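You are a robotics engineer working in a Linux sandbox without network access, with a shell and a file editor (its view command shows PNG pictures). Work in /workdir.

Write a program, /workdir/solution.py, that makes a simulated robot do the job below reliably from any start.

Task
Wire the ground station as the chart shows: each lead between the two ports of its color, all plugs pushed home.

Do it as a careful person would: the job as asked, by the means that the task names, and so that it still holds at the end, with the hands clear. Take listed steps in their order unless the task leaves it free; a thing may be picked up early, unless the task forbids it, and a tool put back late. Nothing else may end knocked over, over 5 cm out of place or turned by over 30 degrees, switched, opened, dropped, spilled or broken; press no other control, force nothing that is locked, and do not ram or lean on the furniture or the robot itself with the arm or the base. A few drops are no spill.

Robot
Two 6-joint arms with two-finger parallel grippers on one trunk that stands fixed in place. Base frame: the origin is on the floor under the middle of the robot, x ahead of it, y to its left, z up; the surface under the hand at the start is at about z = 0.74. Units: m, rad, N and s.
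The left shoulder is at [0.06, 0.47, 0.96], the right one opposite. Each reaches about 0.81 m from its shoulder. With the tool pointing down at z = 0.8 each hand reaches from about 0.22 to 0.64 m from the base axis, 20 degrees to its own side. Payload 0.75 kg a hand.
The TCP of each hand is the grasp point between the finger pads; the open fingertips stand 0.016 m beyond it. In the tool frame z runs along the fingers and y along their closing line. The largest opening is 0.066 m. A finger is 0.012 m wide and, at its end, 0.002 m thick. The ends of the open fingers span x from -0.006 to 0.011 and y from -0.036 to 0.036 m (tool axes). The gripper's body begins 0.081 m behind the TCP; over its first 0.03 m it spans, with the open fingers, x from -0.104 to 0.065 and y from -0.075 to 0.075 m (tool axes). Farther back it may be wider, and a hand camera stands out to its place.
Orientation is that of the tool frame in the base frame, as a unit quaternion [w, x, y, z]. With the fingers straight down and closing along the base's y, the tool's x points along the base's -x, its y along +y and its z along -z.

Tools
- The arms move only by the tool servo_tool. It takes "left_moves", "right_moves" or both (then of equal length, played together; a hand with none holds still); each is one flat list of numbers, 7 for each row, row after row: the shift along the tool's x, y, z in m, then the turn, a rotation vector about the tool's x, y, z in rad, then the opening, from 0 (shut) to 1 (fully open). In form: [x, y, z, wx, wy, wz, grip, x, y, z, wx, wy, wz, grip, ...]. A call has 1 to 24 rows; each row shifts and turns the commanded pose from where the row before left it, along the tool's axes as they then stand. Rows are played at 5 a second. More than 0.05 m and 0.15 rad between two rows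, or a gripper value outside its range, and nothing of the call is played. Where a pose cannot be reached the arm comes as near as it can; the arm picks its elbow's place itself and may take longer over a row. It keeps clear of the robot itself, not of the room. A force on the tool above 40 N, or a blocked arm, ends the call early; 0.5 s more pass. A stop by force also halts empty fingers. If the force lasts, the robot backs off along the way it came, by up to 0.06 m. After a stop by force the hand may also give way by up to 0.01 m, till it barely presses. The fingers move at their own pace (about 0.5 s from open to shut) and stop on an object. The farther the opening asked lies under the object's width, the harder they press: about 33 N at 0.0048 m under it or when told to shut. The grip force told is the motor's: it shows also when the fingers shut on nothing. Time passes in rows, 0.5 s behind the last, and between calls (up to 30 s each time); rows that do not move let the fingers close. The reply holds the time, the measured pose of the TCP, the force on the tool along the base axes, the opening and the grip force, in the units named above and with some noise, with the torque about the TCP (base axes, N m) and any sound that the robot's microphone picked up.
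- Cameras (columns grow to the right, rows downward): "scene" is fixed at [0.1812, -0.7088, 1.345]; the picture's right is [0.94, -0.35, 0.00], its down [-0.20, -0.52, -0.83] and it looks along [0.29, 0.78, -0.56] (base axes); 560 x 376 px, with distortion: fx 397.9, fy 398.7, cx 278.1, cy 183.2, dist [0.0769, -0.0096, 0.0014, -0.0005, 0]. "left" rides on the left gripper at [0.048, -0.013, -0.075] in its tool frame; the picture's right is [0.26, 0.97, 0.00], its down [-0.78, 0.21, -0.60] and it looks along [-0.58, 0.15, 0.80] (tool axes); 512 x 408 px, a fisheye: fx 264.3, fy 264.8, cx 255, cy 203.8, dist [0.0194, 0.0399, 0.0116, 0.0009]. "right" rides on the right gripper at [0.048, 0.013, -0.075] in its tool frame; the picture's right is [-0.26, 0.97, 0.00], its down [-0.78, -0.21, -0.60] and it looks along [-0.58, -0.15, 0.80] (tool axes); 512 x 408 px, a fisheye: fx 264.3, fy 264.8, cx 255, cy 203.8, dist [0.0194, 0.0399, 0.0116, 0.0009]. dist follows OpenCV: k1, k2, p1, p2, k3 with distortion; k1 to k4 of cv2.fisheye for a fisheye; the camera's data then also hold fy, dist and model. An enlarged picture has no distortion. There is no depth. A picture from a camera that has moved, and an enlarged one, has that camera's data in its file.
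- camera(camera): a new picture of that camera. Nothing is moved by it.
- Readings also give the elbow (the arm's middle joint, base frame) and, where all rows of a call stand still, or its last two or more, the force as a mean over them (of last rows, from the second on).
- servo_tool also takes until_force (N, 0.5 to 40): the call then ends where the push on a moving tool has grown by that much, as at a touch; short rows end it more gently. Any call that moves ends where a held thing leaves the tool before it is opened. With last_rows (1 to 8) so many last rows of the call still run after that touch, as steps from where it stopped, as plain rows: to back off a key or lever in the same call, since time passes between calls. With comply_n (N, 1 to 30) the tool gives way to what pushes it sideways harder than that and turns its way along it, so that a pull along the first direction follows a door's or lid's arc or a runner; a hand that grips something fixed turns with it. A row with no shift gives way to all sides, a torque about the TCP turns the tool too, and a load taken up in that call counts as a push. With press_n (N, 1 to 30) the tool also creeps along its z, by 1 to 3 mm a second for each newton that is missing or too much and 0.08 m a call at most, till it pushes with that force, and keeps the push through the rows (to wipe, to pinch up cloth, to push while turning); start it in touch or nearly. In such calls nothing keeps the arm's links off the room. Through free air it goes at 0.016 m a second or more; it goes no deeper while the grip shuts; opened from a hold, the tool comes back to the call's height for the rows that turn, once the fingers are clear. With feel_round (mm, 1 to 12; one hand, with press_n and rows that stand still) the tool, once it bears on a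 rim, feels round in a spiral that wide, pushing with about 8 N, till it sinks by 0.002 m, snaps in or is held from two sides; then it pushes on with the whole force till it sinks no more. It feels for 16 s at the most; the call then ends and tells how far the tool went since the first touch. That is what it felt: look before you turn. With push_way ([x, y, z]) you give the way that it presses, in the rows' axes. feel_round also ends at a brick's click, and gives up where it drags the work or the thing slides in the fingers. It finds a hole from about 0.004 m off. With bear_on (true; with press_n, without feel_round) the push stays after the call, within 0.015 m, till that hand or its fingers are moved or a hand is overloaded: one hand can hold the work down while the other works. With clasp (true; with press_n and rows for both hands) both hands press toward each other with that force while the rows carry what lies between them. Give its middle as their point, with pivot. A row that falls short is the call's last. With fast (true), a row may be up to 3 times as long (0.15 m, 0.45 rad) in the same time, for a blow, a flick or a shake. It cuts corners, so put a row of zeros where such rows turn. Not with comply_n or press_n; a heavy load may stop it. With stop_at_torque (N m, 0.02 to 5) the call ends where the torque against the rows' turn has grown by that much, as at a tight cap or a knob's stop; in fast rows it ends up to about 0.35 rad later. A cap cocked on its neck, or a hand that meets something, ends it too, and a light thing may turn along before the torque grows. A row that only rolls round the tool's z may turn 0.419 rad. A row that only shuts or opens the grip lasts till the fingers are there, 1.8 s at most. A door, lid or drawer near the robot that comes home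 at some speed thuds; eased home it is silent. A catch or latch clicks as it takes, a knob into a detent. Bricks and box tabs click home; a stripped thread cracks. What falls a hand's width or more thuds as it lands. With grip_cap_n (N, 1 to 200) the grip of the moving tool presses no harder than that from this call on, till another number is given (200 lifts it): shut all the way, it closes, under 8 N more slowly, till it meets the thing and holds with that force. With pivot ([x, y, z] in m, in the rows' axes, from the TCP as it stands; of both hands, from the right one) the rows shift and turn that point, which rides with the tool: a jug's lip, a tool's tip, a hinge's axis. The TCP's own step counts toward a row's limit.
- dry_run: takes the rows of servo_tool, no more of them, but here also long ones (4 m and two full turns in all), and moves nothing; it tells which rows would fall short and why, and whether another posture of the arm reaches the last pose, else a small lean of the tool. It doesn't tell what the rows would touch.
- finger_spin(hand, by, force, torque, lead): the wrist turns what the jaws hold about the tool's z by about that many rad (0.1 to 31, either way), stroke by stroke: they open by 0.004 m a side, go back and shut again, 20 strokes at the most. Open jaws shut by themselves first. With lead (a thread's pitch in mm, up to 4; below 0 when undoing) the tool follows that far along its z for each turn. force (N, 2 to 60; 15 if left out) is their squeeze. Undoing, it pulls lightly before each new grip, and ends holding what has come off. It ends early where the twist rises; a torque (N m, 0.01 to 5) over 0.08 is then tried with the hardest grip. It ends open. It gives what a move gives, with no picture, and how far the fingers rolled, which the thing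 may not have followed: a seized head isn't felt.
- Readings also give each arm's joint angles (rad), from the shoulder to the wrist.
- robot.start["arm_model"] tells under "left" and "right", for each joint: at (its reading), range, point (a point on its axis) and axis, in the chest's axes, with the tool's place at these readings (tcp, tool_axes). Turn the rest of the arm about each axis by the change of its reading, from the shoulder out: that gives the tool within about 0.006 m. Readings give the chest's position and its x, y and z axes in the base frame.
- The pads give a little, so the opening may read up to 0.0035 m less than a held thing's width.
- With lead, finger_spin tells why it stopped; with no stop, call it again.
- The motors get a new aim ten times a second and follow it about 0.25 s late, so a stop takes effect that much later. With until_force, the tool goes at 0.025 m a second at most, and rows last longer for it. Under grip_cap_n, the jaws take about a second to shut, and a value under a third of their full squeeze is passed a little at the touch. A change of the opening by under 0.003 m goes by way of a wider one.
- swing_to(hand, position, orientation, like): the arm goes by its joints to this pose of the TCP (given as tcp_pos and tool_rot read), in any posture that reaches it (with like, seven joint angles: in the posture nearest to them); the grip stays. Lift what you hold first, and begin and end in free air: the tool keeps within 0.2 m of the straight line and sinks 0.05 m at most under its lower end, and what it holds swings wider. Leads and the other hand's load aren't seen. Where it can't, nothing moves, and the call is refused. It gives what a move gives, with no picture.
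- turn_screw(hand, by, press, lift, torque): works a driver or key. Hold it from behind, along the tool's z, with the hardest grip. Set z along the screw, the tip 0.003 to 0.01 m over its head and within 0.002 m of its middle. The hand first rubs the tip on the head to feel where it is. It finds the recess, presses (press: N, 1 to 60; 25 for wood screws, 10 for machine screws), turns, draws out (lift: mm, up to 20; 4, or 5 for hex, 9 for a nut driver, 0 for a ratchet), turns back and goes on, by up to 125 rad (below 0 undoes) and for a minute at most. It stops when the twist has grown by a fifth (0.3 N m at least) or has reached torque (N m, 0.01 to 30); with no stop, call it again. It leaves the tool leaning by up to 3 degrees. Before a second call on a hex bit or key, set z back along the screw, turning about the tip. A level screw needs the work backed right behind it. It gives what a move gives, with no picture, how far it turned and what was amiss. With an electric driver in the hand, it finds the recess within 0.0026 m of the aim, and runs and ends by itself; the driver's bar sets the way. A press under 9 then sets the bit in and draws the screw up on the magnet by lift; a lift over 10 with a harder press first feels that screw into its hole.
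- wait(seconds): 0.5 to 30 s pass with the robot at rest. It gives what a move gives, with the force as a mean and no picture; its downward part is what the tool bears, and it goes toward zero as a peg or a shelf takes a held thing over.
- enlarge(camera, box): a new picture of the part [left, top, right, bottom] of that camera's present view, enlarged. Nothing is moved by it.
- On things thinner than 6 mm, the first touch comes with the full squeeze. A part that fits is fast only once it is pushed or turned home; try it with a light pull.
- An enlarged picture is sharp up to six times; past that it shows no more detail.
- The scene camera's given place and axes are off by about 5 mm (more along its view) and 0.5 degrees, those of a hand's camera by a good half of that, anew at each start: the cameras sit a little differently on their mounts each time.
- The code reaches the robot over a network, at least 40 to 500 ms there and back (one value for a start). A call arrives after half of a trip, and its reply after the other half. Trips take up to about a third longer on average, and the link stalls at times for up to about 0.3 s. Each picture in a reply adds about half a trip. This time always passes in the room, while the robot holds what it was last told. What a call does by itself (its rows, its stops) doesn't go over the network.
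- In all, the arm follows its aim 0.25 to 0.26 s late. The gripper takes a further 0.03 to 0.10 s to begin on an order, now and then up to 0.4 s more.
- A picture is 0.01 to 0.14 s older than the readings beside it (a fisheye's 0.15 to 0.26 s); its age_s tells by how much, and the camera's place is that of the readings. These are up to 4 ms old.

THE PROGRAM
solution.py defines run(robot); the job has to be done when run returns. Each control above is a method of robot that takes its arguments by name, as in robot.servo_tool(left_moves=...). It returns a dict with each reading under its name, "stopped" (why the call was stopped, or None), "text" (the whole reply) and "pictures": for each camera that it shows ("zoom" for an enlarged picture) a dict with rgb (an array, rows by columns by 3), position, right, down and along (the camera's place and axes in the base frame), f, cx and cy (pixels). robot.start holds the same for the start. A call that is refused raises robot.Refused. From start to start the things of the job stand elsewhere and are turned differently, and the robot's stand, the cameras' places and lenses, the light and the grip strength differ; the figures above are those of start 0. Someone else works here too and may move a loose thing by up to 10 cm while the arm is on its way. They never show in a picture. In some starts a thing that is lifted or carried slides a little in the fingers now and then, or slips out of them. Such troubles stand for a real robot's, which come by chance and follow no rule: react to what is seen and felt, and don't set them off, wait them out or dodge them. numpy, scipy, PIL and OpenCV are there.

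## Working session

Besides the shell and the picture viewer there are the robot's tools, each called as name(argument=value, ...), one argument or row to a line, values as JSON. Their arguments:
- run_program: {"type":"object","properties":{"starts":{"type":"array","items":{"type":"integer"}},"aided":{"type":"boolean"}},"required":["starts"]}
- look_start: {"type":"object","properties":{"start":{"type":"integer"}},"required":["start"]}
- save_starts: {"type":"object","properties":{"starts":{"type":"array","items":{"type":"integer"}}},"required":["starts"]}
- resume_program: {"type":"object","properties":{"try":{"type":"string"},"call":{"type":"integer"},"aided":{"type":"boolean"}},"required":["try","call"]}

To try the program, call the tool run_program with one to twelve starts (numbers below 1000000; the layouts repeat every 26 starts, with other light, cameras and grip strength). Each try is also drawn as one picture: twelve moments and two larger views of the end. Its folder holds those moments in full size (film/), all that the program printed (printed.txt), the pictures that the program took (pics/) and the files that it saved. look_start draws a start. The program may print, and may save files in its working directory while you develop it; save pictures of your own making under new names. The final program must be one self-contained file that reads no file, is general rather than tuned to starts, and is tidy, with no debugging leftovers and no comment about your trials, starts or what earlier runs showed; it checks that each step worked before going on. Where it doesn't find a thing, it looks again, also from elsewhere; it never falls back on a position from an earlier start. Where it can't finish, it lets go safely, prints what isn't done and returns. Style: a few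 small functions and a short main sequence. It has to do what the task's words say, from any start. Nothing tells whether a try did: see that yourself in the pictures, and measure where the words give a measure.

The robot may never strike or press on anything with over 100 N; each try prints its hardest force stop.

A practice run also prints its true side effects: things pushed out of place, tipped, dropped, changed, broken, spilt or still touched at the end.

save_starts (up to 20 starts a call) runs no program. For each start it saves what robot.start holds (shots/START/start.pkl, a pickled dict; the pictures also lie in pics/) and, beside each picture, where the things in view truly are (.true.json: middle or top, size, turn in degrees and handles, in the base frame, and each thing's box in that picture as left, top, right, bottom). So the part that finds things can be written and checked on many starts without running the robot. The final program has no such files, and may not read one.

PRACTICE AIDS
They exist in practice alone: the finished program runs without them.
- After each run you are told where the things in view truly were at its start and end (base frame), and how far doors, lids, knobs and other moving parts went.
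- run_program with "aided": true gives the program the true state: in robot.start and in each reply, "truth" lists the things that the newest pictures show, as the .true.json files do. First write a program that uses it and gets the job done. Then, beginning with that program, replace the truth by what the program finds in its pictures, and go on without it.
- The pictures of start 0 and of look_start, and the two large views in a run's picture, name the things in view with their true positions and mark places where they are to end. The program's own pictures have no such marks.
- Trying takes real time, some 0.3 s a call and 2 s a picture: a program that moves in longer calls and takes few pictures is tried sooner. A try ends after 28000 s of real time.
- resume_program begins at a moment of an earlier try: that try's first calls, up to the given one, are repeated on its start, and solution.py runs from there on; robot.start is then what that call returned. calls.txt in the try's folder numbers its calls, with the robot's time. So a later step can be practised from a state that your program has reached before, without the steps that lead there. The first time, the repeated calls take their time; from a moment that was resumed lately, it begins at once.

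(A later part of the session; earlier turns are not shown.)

View /workdir/v/g.png

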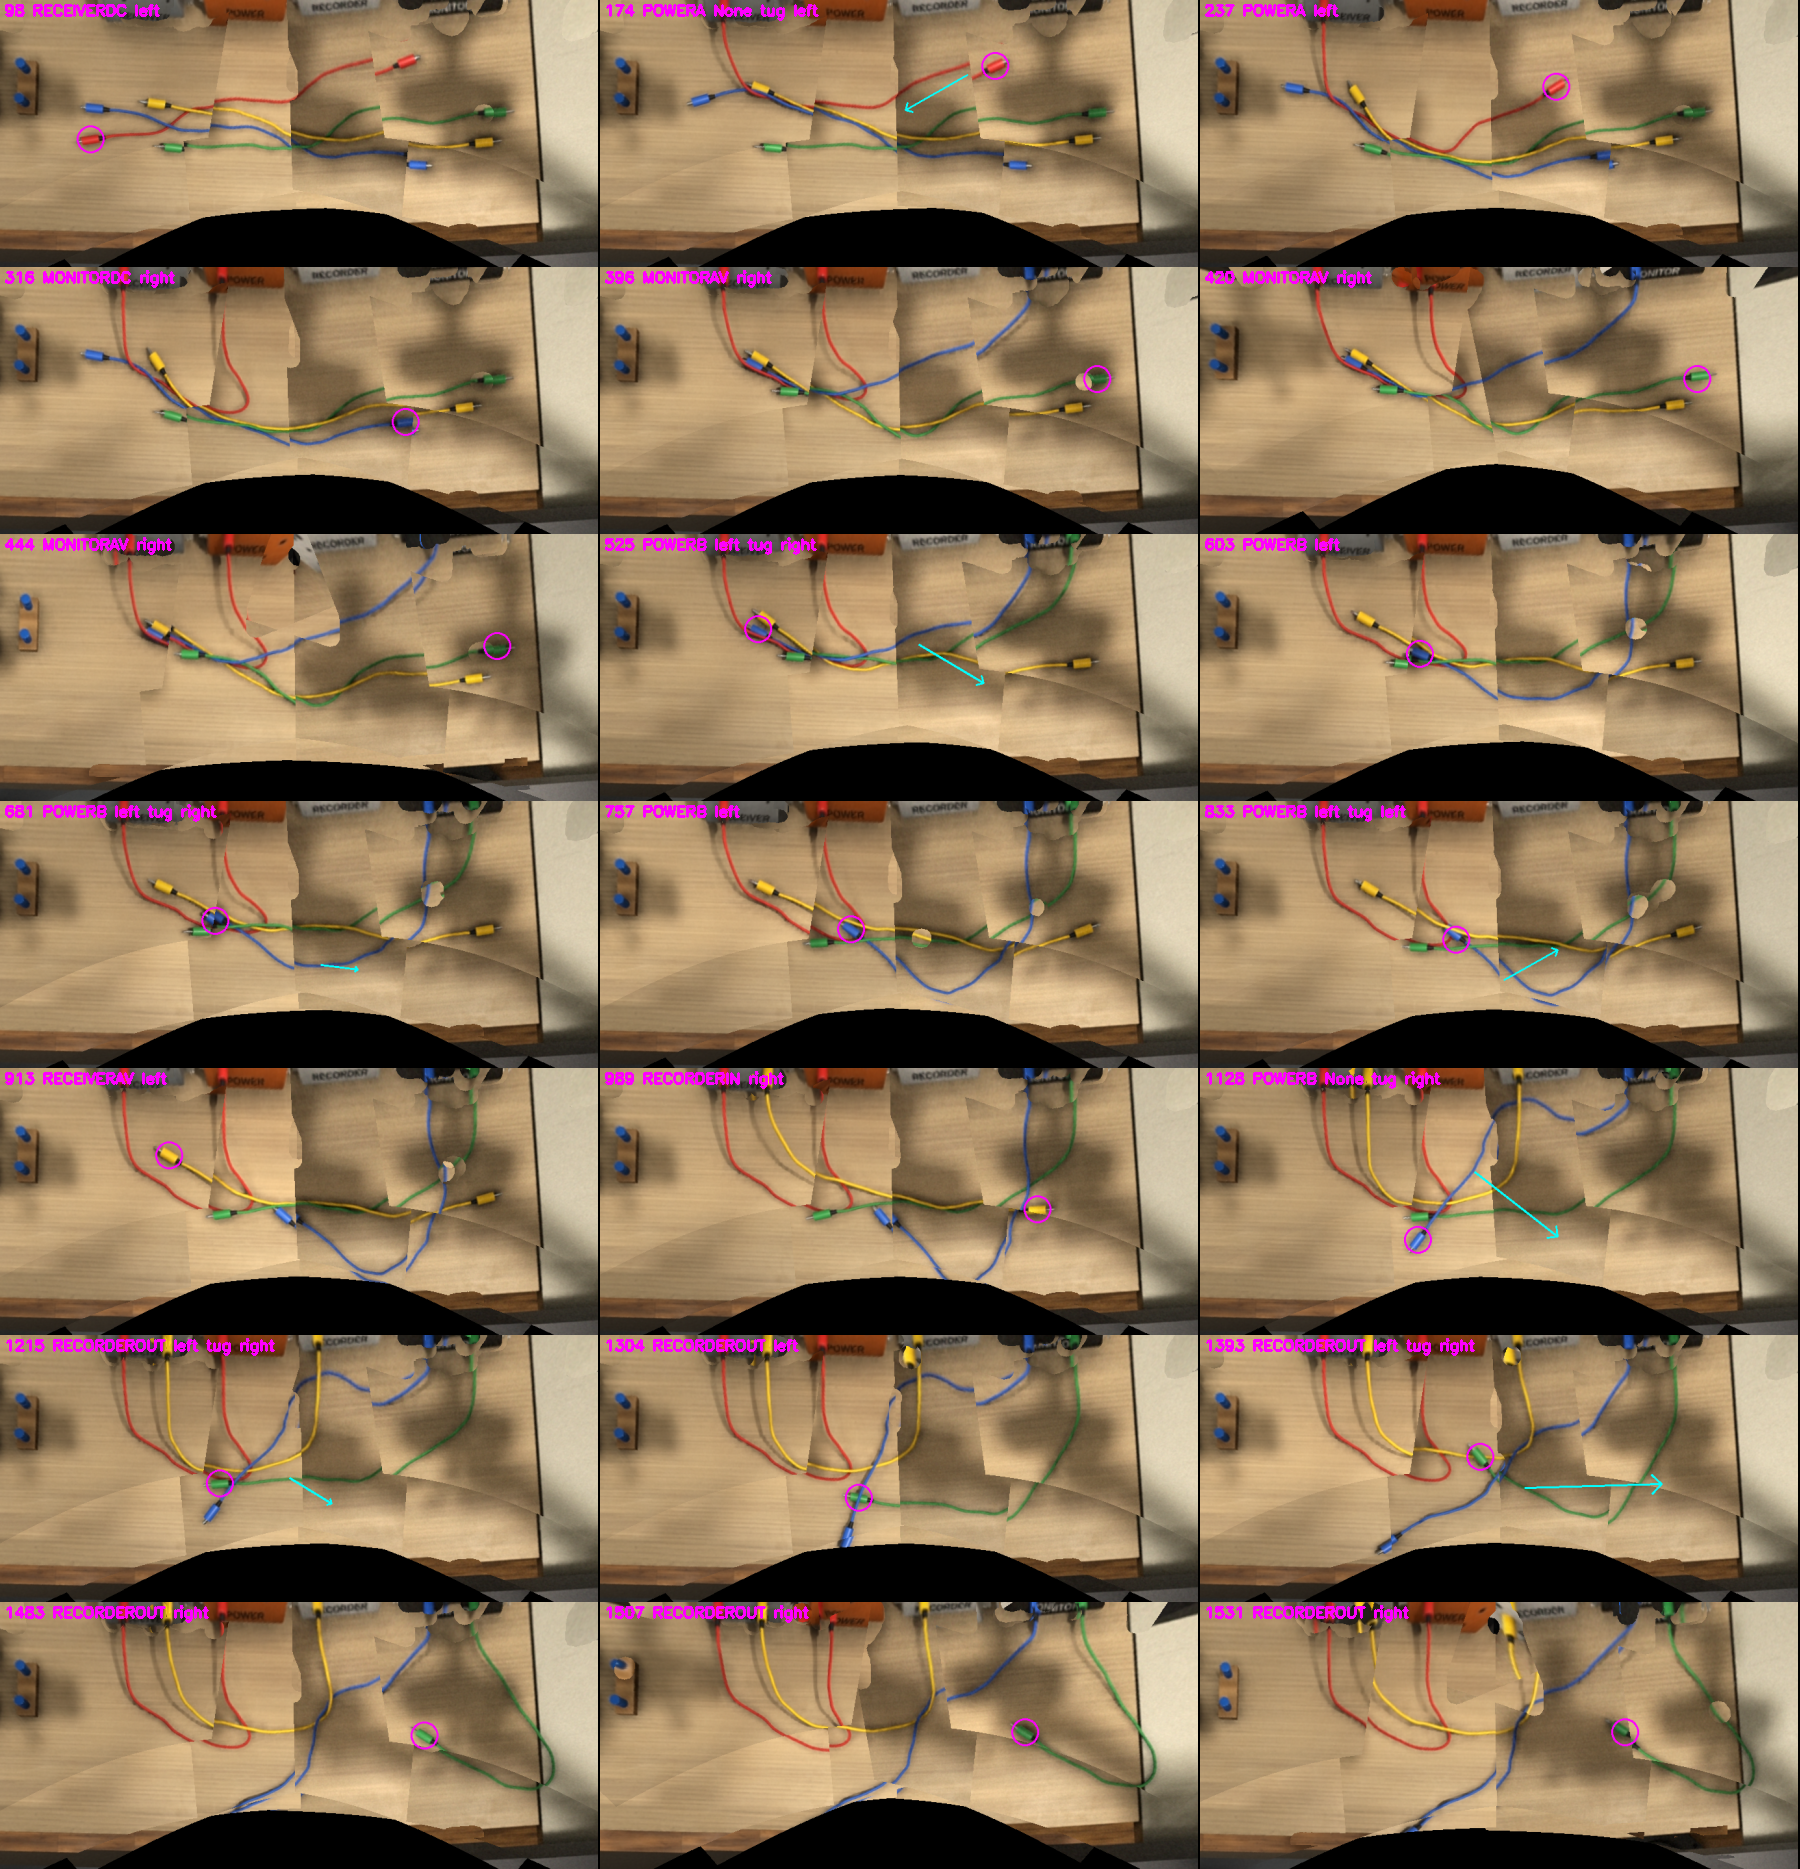

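```bash
cd /workdir && grep -E "tips|mount| box " runs/036_start1042/notes.txt; awk '($1>=1012 && $1<=1100) || ($1>=1555 && $1<=1630)' runs/036_start1042/notes.txt | cut -c1-170
```

```text
   3 tips scores=[71.6 86.9]
   3 mount error=[2.4 -0.9 0.3]
   9 tips scores=[75.8 66.8]
   9 mount error=[-2.5 -0.5 2.9]
  42 box box=RECEIVER arm=left score=0.86 seen=[0.531 0.289 0.781] rough=[0.1 0.3 -0.2] skew=[1.2 0.3 -1.8]
  49 box box=POWER arm=left score=0.91 seen=[0.531 0.135 0.780] rough=[1.3 0.3 -0.9] skew=[1.2 -0.3 -1.8]
  56 box box=RECORDER arm=left score=0.86 seen=[0.531 -0.020 0.779] rough=[-2.4 1.7 0.3] skew=[1.2 -0.5 -1.4]
  66 box box=MONITOR arm=right score=0.86 seen=[0.533 -0.182 0.783] rough=[-0.8 -4.0 -2.1] skew=[-3.1 -1.1 5.0]
  73 box box=RECORDER arm=right score=0.85 seen=[0.530 -0.013 0.783] rough=[0.0 -3.4 -4.2] skew=[-3.5 -1.7 3.7]
1014   fit q=0.69 tool=[0.7 0.8 -2.0] yaw_pitch=[0.5 -0.1] w=10.80 true=([0.34, -0.142, 0.772], 0.0, 91)
1021   fit q=0.82 tool=[-1.3 0.5 -1.1] yaw_pitch=[-0.3 -0.7] w=10.80 true=([0.485, 0.017, 0.783], 18.0, 87)
1021 line score=0.84 turn=[0.0 -2.4 4.3] off=[1.0 -4.2 -1.3] hole=[0.0 -0.4 0.0]
1028   fit q=0.71 tool=[0.1 -0.8 -3.2] yaw_pitch=[-3.6 -4.7] w=10.80 true=([0.483, 0.014, 0.781], 59.0, 89)
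1028 line score=0.85 turn=[0.3 -5.1 1.4] off=[-1.5 0.8 2.0] hole=[0.0 -0.4 -0.4]
1032   fit q=0.73 tool=[0.4 0.1 -2.8] yaw_pitch=[-2.1 -4.6] w=10.80 true=([0.48, 0.016, 0.785], 157.0, 94)
1032 line score=0.65 turn=[0.0 0.5 -1.7] off=[-0.1 -0.6 2.1] hole=[0.0 0.6 3.0]
1036 before err=[-2.3 1.2 -1.2] F[-2.9 -3.8 0.5] w10.8  true [0.5, 0.012, 0.784] 153.0 93
1037 push err=[-0.4 -0.8 -1.4] push=0.00 F[0.2 0.5 -1.0] w10.8  true [0.502, 0.01, 0.784] 155.0 93
1038 push err=[2.5 -1.7 -0.9] push=0.00 F[-2.1 -1.9 0.9] w10.8  true [0.505, 0.009, 0.784] 155.0 93
1039 push err=[2.7 -1.1 -1.7] push=0.00 F[-4.8 -4.9 1.6] w10.8  true [0.505, 0.009, 0.783] 154.0 93
1040 push err=[2.8 -0.8 -1.9] push=2.50 F[-7.7 -4.5 1.9] w10.8  true [0.505, 0.009, 0.783] 152.0 93
1041 push err=[2.8 -0.9 -1.6] push=5.00 F[-7.7 -3.5 -1.0] w10.8  true [0.505, 0.009, 0.783] 148.0 93
1042 push err=[2.9 -0.4 -1.8] push=7.50 F[-9.9 -5.8 0.9] w10.8  true [0.505, 0.01, 0.784] 146.0 93
1047   fit q=0.76 tool=[0.4 -0.1 -3.5] yaw_pitch=[-2.3 -5.3] w=10.80 true=([0.484, 0.013, 0.782], 151.0, 93)
1047 line score=0.84 turn=[0.1 -0.7 -0.3] off=[-0.6 0.6 2.5] hole=[0.0 0.4 0.6]
1051 before err=[-1.9 -0.2 -0.6] F[-3.2 -3.5 0.8] w10.8  true [0.5, 0.01, 0.783] 156.0 94
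1052 push err=[-0.2 -1.4 -0.6] push=0.00 F[-2.8 -3.6 -0.1] w10.8  true [0.502, 0.009, 0.783] 156.0 94
1053 push err=[1.6 -1.3 -0.2] push=0.00 F[-3.2 -3.2 1.0] w10.8  true [0.504, 0.009, 0.783] 157.0 94
1054 push err=[2.8 -0.2 -0.1] push=0.00 F[-2.9 -3.5 1.0] w10.8  true [0.505, 0.01, 0.783] 158.0 94
1055 push err=[2.9 0.9 -0.8] push=2.50 F[-7.3 -5.3 1.9] w10.8  true [0.505, 0.011, 0.783] 157.0 94
1056 push err=[3.0 1.1 -0.9] push=5.00 F[-9.0 -3.3 0.3] w10.8  true [0.505, 0.011, 0.783] 157.0 94
1057 push err=[3.0 1.1 -0.9] push=7.50 F[-8.1 -2.9 -1.9] w10.8  true [0.505, 0.011, 0.783] 154.0 94
1063   fit q=0.78 tool=[-1.5 0.6 -0.6] yaw_pitch=[-0.2 -0.6] w=10.80 true=([0.485, 0.013, 0.781], 154.0, 94)
1063 line score=0.83 turn=[-0.3 5.1 -0.4] off=[2.0 0.2 1.6] hole=[0.0 0.4 1.0]
1067   fit q=0.80 tool=[-1.1 0.4 -1.1] yaw_pitch=[-0.2 -0.4] w=10.80 true=([0.483, 0.016, 0.782], 60.0, 89)
1067 line score=0.86 turn=[-0.0 0.1 0.1] off=[0.3 -1.5 -0.0] hole=[0.0 -0.2 -0.2]
1071 before err=[-2.7 0.7 -2.2] F[-2.9 -3.0 0.4] w10.8  true [0.501, 0.011, 0.779] 53.0 89
1072 push err=[-0.7 0.6 -0.5] push=0.00 F[-3.1 -2.8 0.4] w10.8  true [0.503, 0.011, 0.778] 57.0 89
1073 push err=[1.1 0.7 -0.4] push=0.00 F[-3.3 -4.0 0.5] w10.8  true [0.505, 0.011, 0.778] 60.0 89
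1074 push err=[1.3 1.1 -0.5] push=0.00 F[-6.2 -5.5 1.8] w10.8  true [0.505, 0.011, 0.778] 58.0 89
1075 push err=[1.1 1.6 -0.8] push=2.50 F[-6.9 -3.2 1.0] w10.8  true [0.505, 0.012, 0.778] 63.0 89
1076 push err=[1.2 2.0 -0.8] push=5.00 F[-6.8 0.4 -2.0] w10.8  true [0.505, 0.012, 0.778] 67.0 89
1077 push err=[1.2 2.1 -0.8] push=7.50 F[-9.3 -1.8 -1.4] w10.8  true [0.505, 0.012, 0.778] 68.0 89
1082   fit q=0.80 tool=[-1.1 0.5 -1.0] yaw_pitch=[-0.2 -0.5] w=10.80 true=([0.486, 0.013, 0.781], 54.0, 89)
1082 line score=0.85 turn=[0.0 -0.3 -0.3] off=[-0.1 0.3 0.2] hole=[0.0 0.0 -0.2]
1086 before err=[-2.3 0.5 2.5] F[-2.8 -3.6 0.9] w10.8  true [0.502, 0.011, 0.783] 53.0 89
1087 push err=[-0.5 2.4 0.4] push=0.00 F[-3.2 -3.7 1.4] w10.8  true [0.504, 0.013, 0.783] 58.0 89
1088 push err=[1.2 -0.2 -2.7] push=0.00 F[-1.5 -1.9 0.2] w10.8  true [0.506, 0.01, 0.78] 55.0 89
1089 push err=[1.9 -0.2 -0.9] push=0.00 F[-4.8 -3.3 -2.9] w10.8  true [0.506, 0.01, 0.782] 58.0 89
1090 push err=[4.7 0.1 -2.5] push=2.50 F[-5.8 -4.6 3.0] w10.8  true [0.509, 0.01, 0.78] 65.0 89
1091 push err=[7.9 -0.3 -2.4] push=2.50 F[-5.9 -5.1 0.7] w10.8  true [0.512, 0.01, 0.78] 66.0 89
1092 push err=[9.0 -0.0 -2.4] push=2.50 F[-9.4 -8.3 2.9] w10.8  true [0.513, 0.01, 0.78] 63.0 89
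1093 push err=[9.1 -0.2 -2.2] push=5.00 F[-5.6 -2.5 -5.4] w10.8  true [0.513, 0.01, 0.781] 61.0 89
1094 push err=[9.8 -0.0 -1.7] push=7.50 F[-10.0 -2.9 -7.0] w10.8  true [0.514, 0.01, 0.781] 50.0 88
1095 push err=[10.1 -0.0 -1.7] push=10.00 F[-12.5 -4.5 -8.1] w10.8  true [0.514, 0.01, 0.781] 50.0 88
1096 push err=[10.7 0.2 -1.8] push=12.50 F[-15.5 -6.7 -7.0] w10.8  true [0.515, 0.01, 0.781] 48.0 88
1097 push err=[13.9 -0.1 -1.9] push=15.00 F[-13.4 -6.8 -3.5] w10.8 snap true [0.518, 0.01, 0.781] 60.0 88
1098 push err=[15.4 0.3 -3.1] push=15.00 F[-23.7 -13.0 4.7] w10.8  true [0.519, 0.01, 0.78] 90.0 90
1555   down at=[1.4 -1.0 2.6] turn=[0.7 -0.4 0.0] F=[-8.6 -12.2 21.0]
1558  shut at=[0.4 -2.1 2.0] slant=19.99 w=10.80
1561   fit q=0.76 tool=[-1.1 0.8 -1.5] yaw_pitch=[0.1 -1.3] w=10.80 true=([0.344, -0.145, 0.775], 162.0, 89)
1569   fit q=0.76 tool=[-0.3 0.3 -1.4] yaw_pitch=[0.1 -1.3] w=10.80 true=([0.484, -0.044, 0.781], 20.0, 86)
1569 line score=0.84 turn=[0.1 -3.2 3.2] off=[1.2 -2.1 0.4] hole=[0.0 0.2 -0.6]
1573   fit q=0.80 tool=[-0.2 0.6 -1.2] yaw_pitch=[-0.0 -1.5] w=10.80 true=([0.483, -0.045, 0.782], 39.0, 88)
1573 line score=0.84 turn=[0.0 -0.6 0.4] off=[0.8 -0.1 0.4] hole=[0.0 0.8 -0.2]
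1577 before err=[-4.4 2.1 -1.1] F[-9.6 -5.7 3.5] w10.8  true [0.499, -0.047, 0.78] 45.0 89
1578 push err=[-5.7 3.8 -1.1] push=0.00 F[-1.7 3.0 -0.2] w10.8  true [0.498, -0.046, 0.78] 40.0 89
1579 push err=[-4.8 2.9 -1.1] push=2.50 F[-1.2 3.8 -1.9] w10.8  true [0.499, -0.047, 0.78] 63.0 89
1580 push err=[-4.9 3.3 -0.8] push=5.00 F[-3.3 3.9 -2.7] w10.8  true [0.499, -0.046, 0.78] 56.0 89
1581 push err=[-5.3 3.4 -0.6] push=7.50 F[-5.5 3.0 -1.0] w10.8  true [0.499, -0.046, 0.78] 48.0 89
1587   fit q=0.80 tool=[-0.5 0.4 -1.3] yaw_pitch=[0.0 -1.3] w=10.80 true=([0.486, -0.046, 0.78], 61.0, 89)
1587 line score=0.84 turn=[0.0 0.3 -0.9] off=[0.0 -0.5 1.8] hole=[0.0 0.8 -0.6]
1591 before err=[-5.3 3.1 0.6] F[-11.7 -6.6 3.3] w10.8  true [0.499, -0.046, 0.782] 32.0 88
1592 push err=[-4.1 0.8 -0.9] push=0.00 F[-1.7 1.6 1.9] w10.8  true [0.5, -0.049, 0.78] 80.0 90
1593 push err=[-4.9 1.0 -1.6] push=0.00 F[-12.0 -6.2 2.7] w10.8  true [0.499, -0.048, 0.779] 59.0 89
1594 push err=[-4.2 3.9 0.1] push=2.50 F[-5.0 2.0 -4.1] w10.8  true [0.5, -0.045, 0.781] 60.0 89
1595 push err=[-5.4 3.1 -0.2] push=5.00 F[-10.9 -1.4 -4.5] w10.8  true [0.499, -0.046, 0.781] 56.0 89
1596 push err=[-4.5 3.1 -0.0] push=7.50 F[-7.1 0.8 -3.2] w10.8  true [0.5, -0.046, 0.781] 73.0 89
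1602   fit q=0.78 tool=[-0.2 0.2 -1.3] yaw_pitch=[-0.2 -1.4] w=10.80 true=([0.485, -0.044, 0.781], 42.0, 89)
1602 line score=0.84 turn=[0.0 -0.4 0.2] off=[0.8 -2.2 0.8] hole=[0.0 0.4 -0.6]
1606 before err=[-5.2 0.2 -2.2] F[-8.3 -4.5 2.5] w10.8  true [0.499, -0.049, 0.779] 44.0 89
1607 push err=[-5.2 2.5 0.1] push=0.00 F[-10.0 -4.9 3.6] w10.8  true [0.499, -0.047, 0.779] 36.0 89
1608 push err=[-4.5 2.6 -0.3] push=2.50 F[-4.1 1.6 1.3] w10.8  true [0.499, -0.047, 0.779] 41.0 89
1609 push err=[-4.8 2.7 -0.5] push=5.00 F[-8.7 -0.8 -3.7] w10.8  true [0.499, -0.047, 0.778] 45.0 89
1610 push err=[-4.7 3.3 0.1] push=7.50 F[-8.9 -1.8 -4.8] w10.8  true [0.499, -0.046, 0.779] 46.0 89
1616   fit q=0.78 tool=[-0.1 0.4 -1.2] yaw_pitch=[-0.3 -1.4] w=10.80 true=([0.484, -0.047, 0.781], 40.0, 89)
1616 line score=0.85 turn=[-0.0 0.1 -0.1] off=[1.2 0.5 1.1] hole=[0.0 0.6 -0.6]
1620 before err=[-3.7 3.0 3.3] F[-8.3 -4.3 3.2] w10.8  true [0.5, -0.047, 0.784] 24.0 89
1621 push err=[-3.5 2.7 1.0] push=0.00 F[-5.7 -2.2 9.2] w10.8  true [0.5, -0.047, 0.784] 38.0 89
1622 push err=[-3.7 1.8 0.6] push=2.50 F[-9.7 -4.7 3.3] w10.8  true [0.5, -0.048, 0.783] 50.0 89
1623 push err=[-2.8 2.6 1.5] push=5.00 F[-7.8 -3.3 2.1] w10.8  true [0.501, -0.047, 0.784] 48.0 89
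1624 push err=[-0.7 2.1 2.2] push=7.50 F[-2.9 -1.2 0.3] w10.8  true [0.503, -0.048, 0.785] 79.0 90
1625 push err=[1.4 1.2 2.7] push=7.50 F[-8.4 -3.9 2.6] w10.8  true [0.505, -0.049, 0.786] 84.0 90
1626 push err=[1.7 1.5 2.8] push=7.50 F[-14.7 -6.7 6.4] w10.8  true [0.505, -0.048, 0.786] 75.0 90
```

```bash
cd /workdir && cp -r src src_036 && wc -l src/*.py && cat src/a_head.py src/e_arm.py
```

```text
   89 src/a_head.py
   32 src/b_view.py
   90 src/c_face.py
  164 src/d_leads.py
  147 src/e_arm.py
  569 src/f_work.py
   56 src/z_hook.py
 1147 total
"""Wires the ground station: finds the boxes by their lettering, then plugs in the leads, one plug at a time."""
from dataclasses import dataclass, field, replace
from itertools import chain, islice, product

import cv2
import numpy as np
from scipy.optimize import least_squares
from scipy.spatial.transform import Rotation

# The chart: for each box, its ports from left to right with the colour of their lead.
CHART = {
    "RECEIVER": (("DC", "red"), ("AV", "yellow")),
    "POWER": (("A", "red"), ("B", "blue")),
    "RECORDER": (("IN", "yellow"), ("OUT", "green")),
    "MONITOR": (("DC", "blue"), ("AV", "green")),
}

# Sizes of the things, in m.
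DESK = 0.74
LOW_BOX, TALL_BOX, SMALL_THING = 0.1, 0.17, 0.06  # heights that the hand keeps over them
PORT_HEIGHT, PORT_SPACING, LABEL_RISE, NAME_DROP = 0.04, 0.06, 0.0207, 0.0263
WORD_SIZE = {
    "DC": (0.0248, 0.0127), "AV": (0.0233, 0.0127), "A": (0.0122, 0.0127), "B": (0.0114, 0.0127),
    "IN": (0.0165, 0.0127), "OUT": (0.031, 0.011), "RECEIVER": (0.076, 0.0108), "POWER": (0.056, 0.0108),
    "RECORDER": (0.081, 0.0103), "MONITOR": (0.0715, 0.0108),
}
BODY_RADIUS, BODY_LENGTH, BEVEL, BOOT_RADIUS, CABLE_LENGTH = 0.0065, 0.026, 0.0004, 0.00375, 0.45
PIN_LENGTH = {"red": 0.01, "blue": 0.01, "yellow": 0.014, "green": 0.014}
HOLE_RADIUS = {"red": 0.00325, "blue": 0.00325, "yellow": 0.00225, "green": 0.00225}

# The leads' colours (hue and its spread in degrees, least saturation), once the desk is balanced to WOOD.
TINT = {"red": (358, 16, 0.5), "yellow": (54, 15, 0.58), "green": (128, 42, 0.3), "blue": (214, 36, 0.35)}
WOOD = np.array([1.2, 1.0, 0.73])
# The mix of the logarithms of red, green and blue that sets each colour off from the desk and the boxes.
CHROMA = {"red": (1, -1.7, 0.7), "yellow": (-0.4, 1.2, -0.8), "green": (-0.7, 1, -0.3), "blue": (-0.4, -0.4, 0.8)}

# The hand holds a plug with its fingers pitched forward. In tool axes: where the plug points, what is up for it,
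# where its body's middle lies, and the hand's outermost corners.
PITCH = 30.0
FORWARD = np.array([-np.cos(np.radians(PITCH)), 0, np.sin(np.radians(PITCH))])
UP = np.array([-FORWARD[2], 0, FORWARD[0]])
HELD = 0.007 * FORWARD - 0.0115 * UP
CORNERS = np.array([(x, side * y, z) for side in (1, -1) for x, y, z in (
    (-0.006, 0.015, 0.016), (0, 0.05, -0.04), (-0.025, 0.075, -0.081), (0.025, 0.075, -0.081),
    (-0.104, 0.03, -0.1), (0.065, 0.03, -0.07))])
# How far ahead of the base each corner has to stay for the robot's own body.
LEAST_AHEAD = np.tile((0.182, 0.182, 0.182, 0.182, 0.153, 0.194), 2)
FINGERTIP = np.array([0.0085, 0.033, 0.016])
WIDE, NARROW, TIGHT = 0.066, 0.026, 0.016  # openings of the fingers
ONE_PLUG = 0.01145  # shut on a plug and nothing else, the fingers read less than this
CARRY_HEIGHT = DESK + 0.08
NEAR_EDGE = 0.29  # nearer to the robot than this, a lead is hard to take and may slide off the desk
JOINT_STIFFNESS = np.array([150, 250, 400, 26, 40, 10])  # N m per rad

# When a look finds nothing, the next is taken from this much farther forward, outward and up.
LOOK_SHIFTS = np.array([(0, 0, 0), (0.02, -0.06, 0), (-0.03, 0.07, 0.02)])
MOST_ROUNDS = 36

X, Y, Z = np.eye(3)


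class Trouble(Exception):
    """A step did not work."""


def turn(vector):
    return Rotation.from_rotvec(vector).as_matrix()


def turn_between(start, end):
    return Rotation.from_matrix(end @ start.T).as_rotvec()


def unit(vector):
    return vector / np.linalg.norm(vector)


def distance(a, b):
    return np.linalg.norm(a - b, axis=-1)


def attitude(heading, roll, pitch=PITCH):
    """The tool's axes for a heading from +x, a roll about that heading and a forward pitch, in degrees."""
    return Rotation.from_euler("ZXY", [heading, roll, -pitch], degrees=True).as_matrix() @ np.diag([-1.0, 1, -1])


def angles_of(rot):
    return Rotation.from_matrix(rot @ np.diag([-1.0, 1, -1])).as_euler("ZXY", degrees=True) * (1, 1, -1)


# ---------------------------------------------------------------- the arms

def find_fingertip(view, pos, rot, side, near):
    """The score and the apparent place of an open finger's rear corner. The finger near the camera looks steeper."""
    inner, outer = (0.32, 0.35) if near else (0.65, 0.235)
    outward, back = np.meshgrid(*[np.arange(-70, 71) * 0.0002] * 2)
    finger = (outward > np.maximum(0, inner * (-back - 0.01))) & (back < -outer * outward)
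    flat, points = view.flatten(pos + rot @ (FINGERTIP * (1, side, 1)), side * rot[:, 1], rot[:, 0], (0.025, 0.025), 0.0002)
    return best_match(relief(np.log(flat.max(2) + 0.05), 2, 8), points, relief(np.float32(~finger), 3, 8))


class Arm:
    """One arm. Its joints stick, so it keeps track of its command and of how far each joint trails it."""

    def __init__(self, robot, side):
        self.robot, self.side, self.sign = robot, side, 1 if side == "left" else -1
        self.model = robot.start["arm_model"][side]
        self.shoulder = np.add(robot.start["chest position"], self.model["point"][1])
        self.read(robot.start)
        self.aim, self.opening = (self.pos, self.rot), WIDE
        self.trail = np.outer((-1, 1), (0.005, 0.011, 0.006, 0.006, 0.006, 0.005))
        self.lens = View(robot.start["pictures"][side])
        self.mount = self.rot.T @ (self.lens.place - self.pos), self.lens.axes @ self.rot
        self.balance, self.mount_error = white_balance(self.lens), np.zeros(3)

    def read(self, reply):
        self.pos = np.array(reply[self.side + "_tcp_pos"])
        self.rot = Rotation.from_quat(np.roll(reply[self.side + "_tool_rot"], -1)).as_matrix()
        self.joints = np.array(reply[self.side + "_joint angles"])
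        self.width, self.force = reply[self.side + "_width"], np.linalg.norm(reply[self.side + "_wrist_force"])
        self.heard = reply["text"]

    def reaches(self, pos, rot):
        """Whether the pose lies clear of the body, and well within the arm's length and the wrist's range."""
        wrist = pos - 0.2 * rot[:, 2] - self.shoulder
        length = np.linalg.norm(wrist)
        if not 0.2 < length < 0.58 or any(pos[0] + CORNERS @ rot[0] < LEAST_AHEAD):
            return False
        dip = np.arccos(length / 0.606) - np.arcsin(wrist[2] / length)
        forearm = Rotation.from_euler("ZY", [np.arctan2(wrist[1], wrist[0]), dip + np.pi / 2]).as_matrix()
        swivel, bend, spin = Rotation.from_matrix(forearm.T @ rot).as_euler("ZYZ")
        spin = np.unwrap([-np.radians(angles_of(rot)[0]), spin])[1]
        return abs(swivel) < 1.8 and 0.27 < bend < 2.1 and abs(spin) < 2.95

    def jacobian(self):
        rot, shift, joints = np.eye(3), np.zeros(3), []
        for angle, at, axis, point in zip(self.joints, *(self.model[name] for name in ("at", "axis", "point"))):
            if any(axis):
                axis, point = rot @ axis, rot @ point + shift
                joints.append((axis, point))
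                step = turn(axis * (angle - at))
                rot, shift = step @ rot, step @ (shift - point) + point
        tcp = rot @ self.model["tcp"] + shift
        return np.array([[*np.cross(axis, tcp - point), *axis] for axis, point in joints]).T

    def joint_gap(self, pos, rot):
        """How far each joint has to go to bring the tool to a nearby pose."""
        return np.linalg.lstsq(self.jacobian(), np.r_[pos - self.pos, turn_between(self.rot, rot)], rcond=0.01)[0]

    def call(self, tool, **arguments):
        try:
            return getattr(self.robot, tool)(**arguments)
        except self.robot.Refused as refusal:
            raise Trouble(f"the robot refused {tool}: {refusal}")

    def play(self, poses):
        for first in range(0, len(poses), 24):
            part, rows = poses[first:first + 24], []
            for (last_pos, last_rot), (pos, rot) in zip([self.aim] + part, part):
                rows += [*last_rot.T @ (pos - last_pos), *last_rot.T @ turn_between(last_rot, rot), self.opening / WIDE]
            reply = self.call("servo_tool", **{self.side + "_moves": [float(number) for number in rows]})
            self.read(reply)
            self.aim = part[-1]
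            if reply["stopped"] or "out of reach" in reply["text"]:
                self.aim = self.pos, self.rot
                raise Trouble(f"the {self.side} arm did not get through: {reply['stopped'] or 'out of reach'}")

    def path(self, pos, rot, step):
        """Poses along a straight line. In a wide turn the fingers point farther down, which keeps the wrist bent."""
        start, first, last = self.aim[0], angles_of(self.aim[1]), angles_of(rot)
        dip = np.array([0, 0, min(first[2], last[2], abs(last[0] - first[0]) / 5)])
        count = int(max(distance(pos, start) / step, (np.abs(last - first) + 2 * dip).sum() / 7)) + 1
        return [(start + (pos - start) * part, attitude(*first + (last - first) * part - dip * np.sin(np.pi * part)))
                for part in np.arange(1, count + 1) / count]

    def move(self, pos, rot=None, step=0.035):
        self.play(self.path(np.array(pos), self.aim[1] if rot is None else rot, step))

    def grip(self, opening):
        self.opening = opening
        self.play([self.aim])

    def nudge(self, pos, rot, learn=True, push=0.0):
        """Goes to a nearby pose, commanding each joint as far beyond it as it will trail and yield to a forward push."""
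        gap, joints, jacobian = self.joint_gap(pos, rot), np.arange(6), self.jacobian()
        way, moving = np.int8(gap > 0), np.abs(gap) > (0.0004, 0.0004, 0.0005, 0.002, 0.0015, 0.004)
        trail = np.where(moving, self.trail[way, joints], self.trail.mean(0))
        beyond = jacobian @ (trail + push * jacobian[0] / JOINT_STIFFNESS)
        self.move(pos + beyond[:3], turn(beyond[3:]) @ rot, step=0.008)
        if learn:
            surprise = (self.joint_gap(*self.aim) - trail) * moving
            self.trail += 0.4 * surprise
            self.trail[way, joints] += 0.4 * surprise

    def settle(self, pos, rot, within):
        for _ in range(5):
            self.nudge(pos, rot)
            if distance(self.pos, pos) < within:
                break
            if np.linalg.norm(turn_between(self.rot, rot)) < 0.015:
                rot = self.rot

    def look(self, point=None, half_width=None):
        """A picture with the hand at rest: the whole view, or a part around a point, enlarged."""
        self.play([self.aim])
        if point is None:
            picture = self.call("camera", camera=self.side)["pictures"][self.side]
        else:
            self.lens.place, self.lens.axes = self.pos + self.rot @ (self.mount[0] + self.mount_error), self.mount[1] @ self.rot.T
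            middle = np.clip(self.lens.pixels(point), half_width, np.array(self.lens.rgb.shape[1::-1]) - half_width)
            box = [int(edge) for edge in (*middle - half_width, *middle + half_width)]
            picture = self.call("enlarge", camera=self.side, box=box)["pictures"]["zoom"]
        return View(picture, self.balance, self.rot @ self.mount_error)

    def calibrate(self):
        """Finds how far the camera sits off its mount, from where the open fingertips show in its picture."""
        for x, y in ((0.29, 0.2), (0.27, 0.1), (0.33, 0.28)):
            self.move((x, y * self.sign, DESK + 0.2), attitude(0, 0, 0))
            view = self.look()
            scores, tips = zip(*(find_fingertip(view, self.pos, self.rot, side, side != self.sign) for side in (1, -1)))
            NOTE('tips', scores=np.array(scores) * 100)
            if min(scores) > 0.55:
                towards = self.rot.T @ (np.mean(tips, axis=0) - view.place) * WIDE / distance(*tips)
                self.mount_error = FINGERTIP * (1, 0, 1) - towards - self.rot.T @ (view.place - self.pos)
                NOTE('mount', error=self.mount_error * 1000)
                return

    def park(self):
        self.move(self.aim[0] + 0.02 * Z + max(0, DESK + 0.1 - self.aim[0][2]) * Z)
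        self.move(np.array([np.clip(self.aim[0][0], 0.29, 0.36), self.aim[0][1], DESK + 0.18]))
        self.opening = WIDE
        self.move(np.array([0.29, 0.3 * self.sign, DESK + 0.23]), attitude(0, 0, 0))
        if distance(self.pos, self.aim[0]) > 0.025:
            NOTE('resync', off=(self.pos - self.aim[0]) * 1000)
            self.aim = self.pos, self.rot
```

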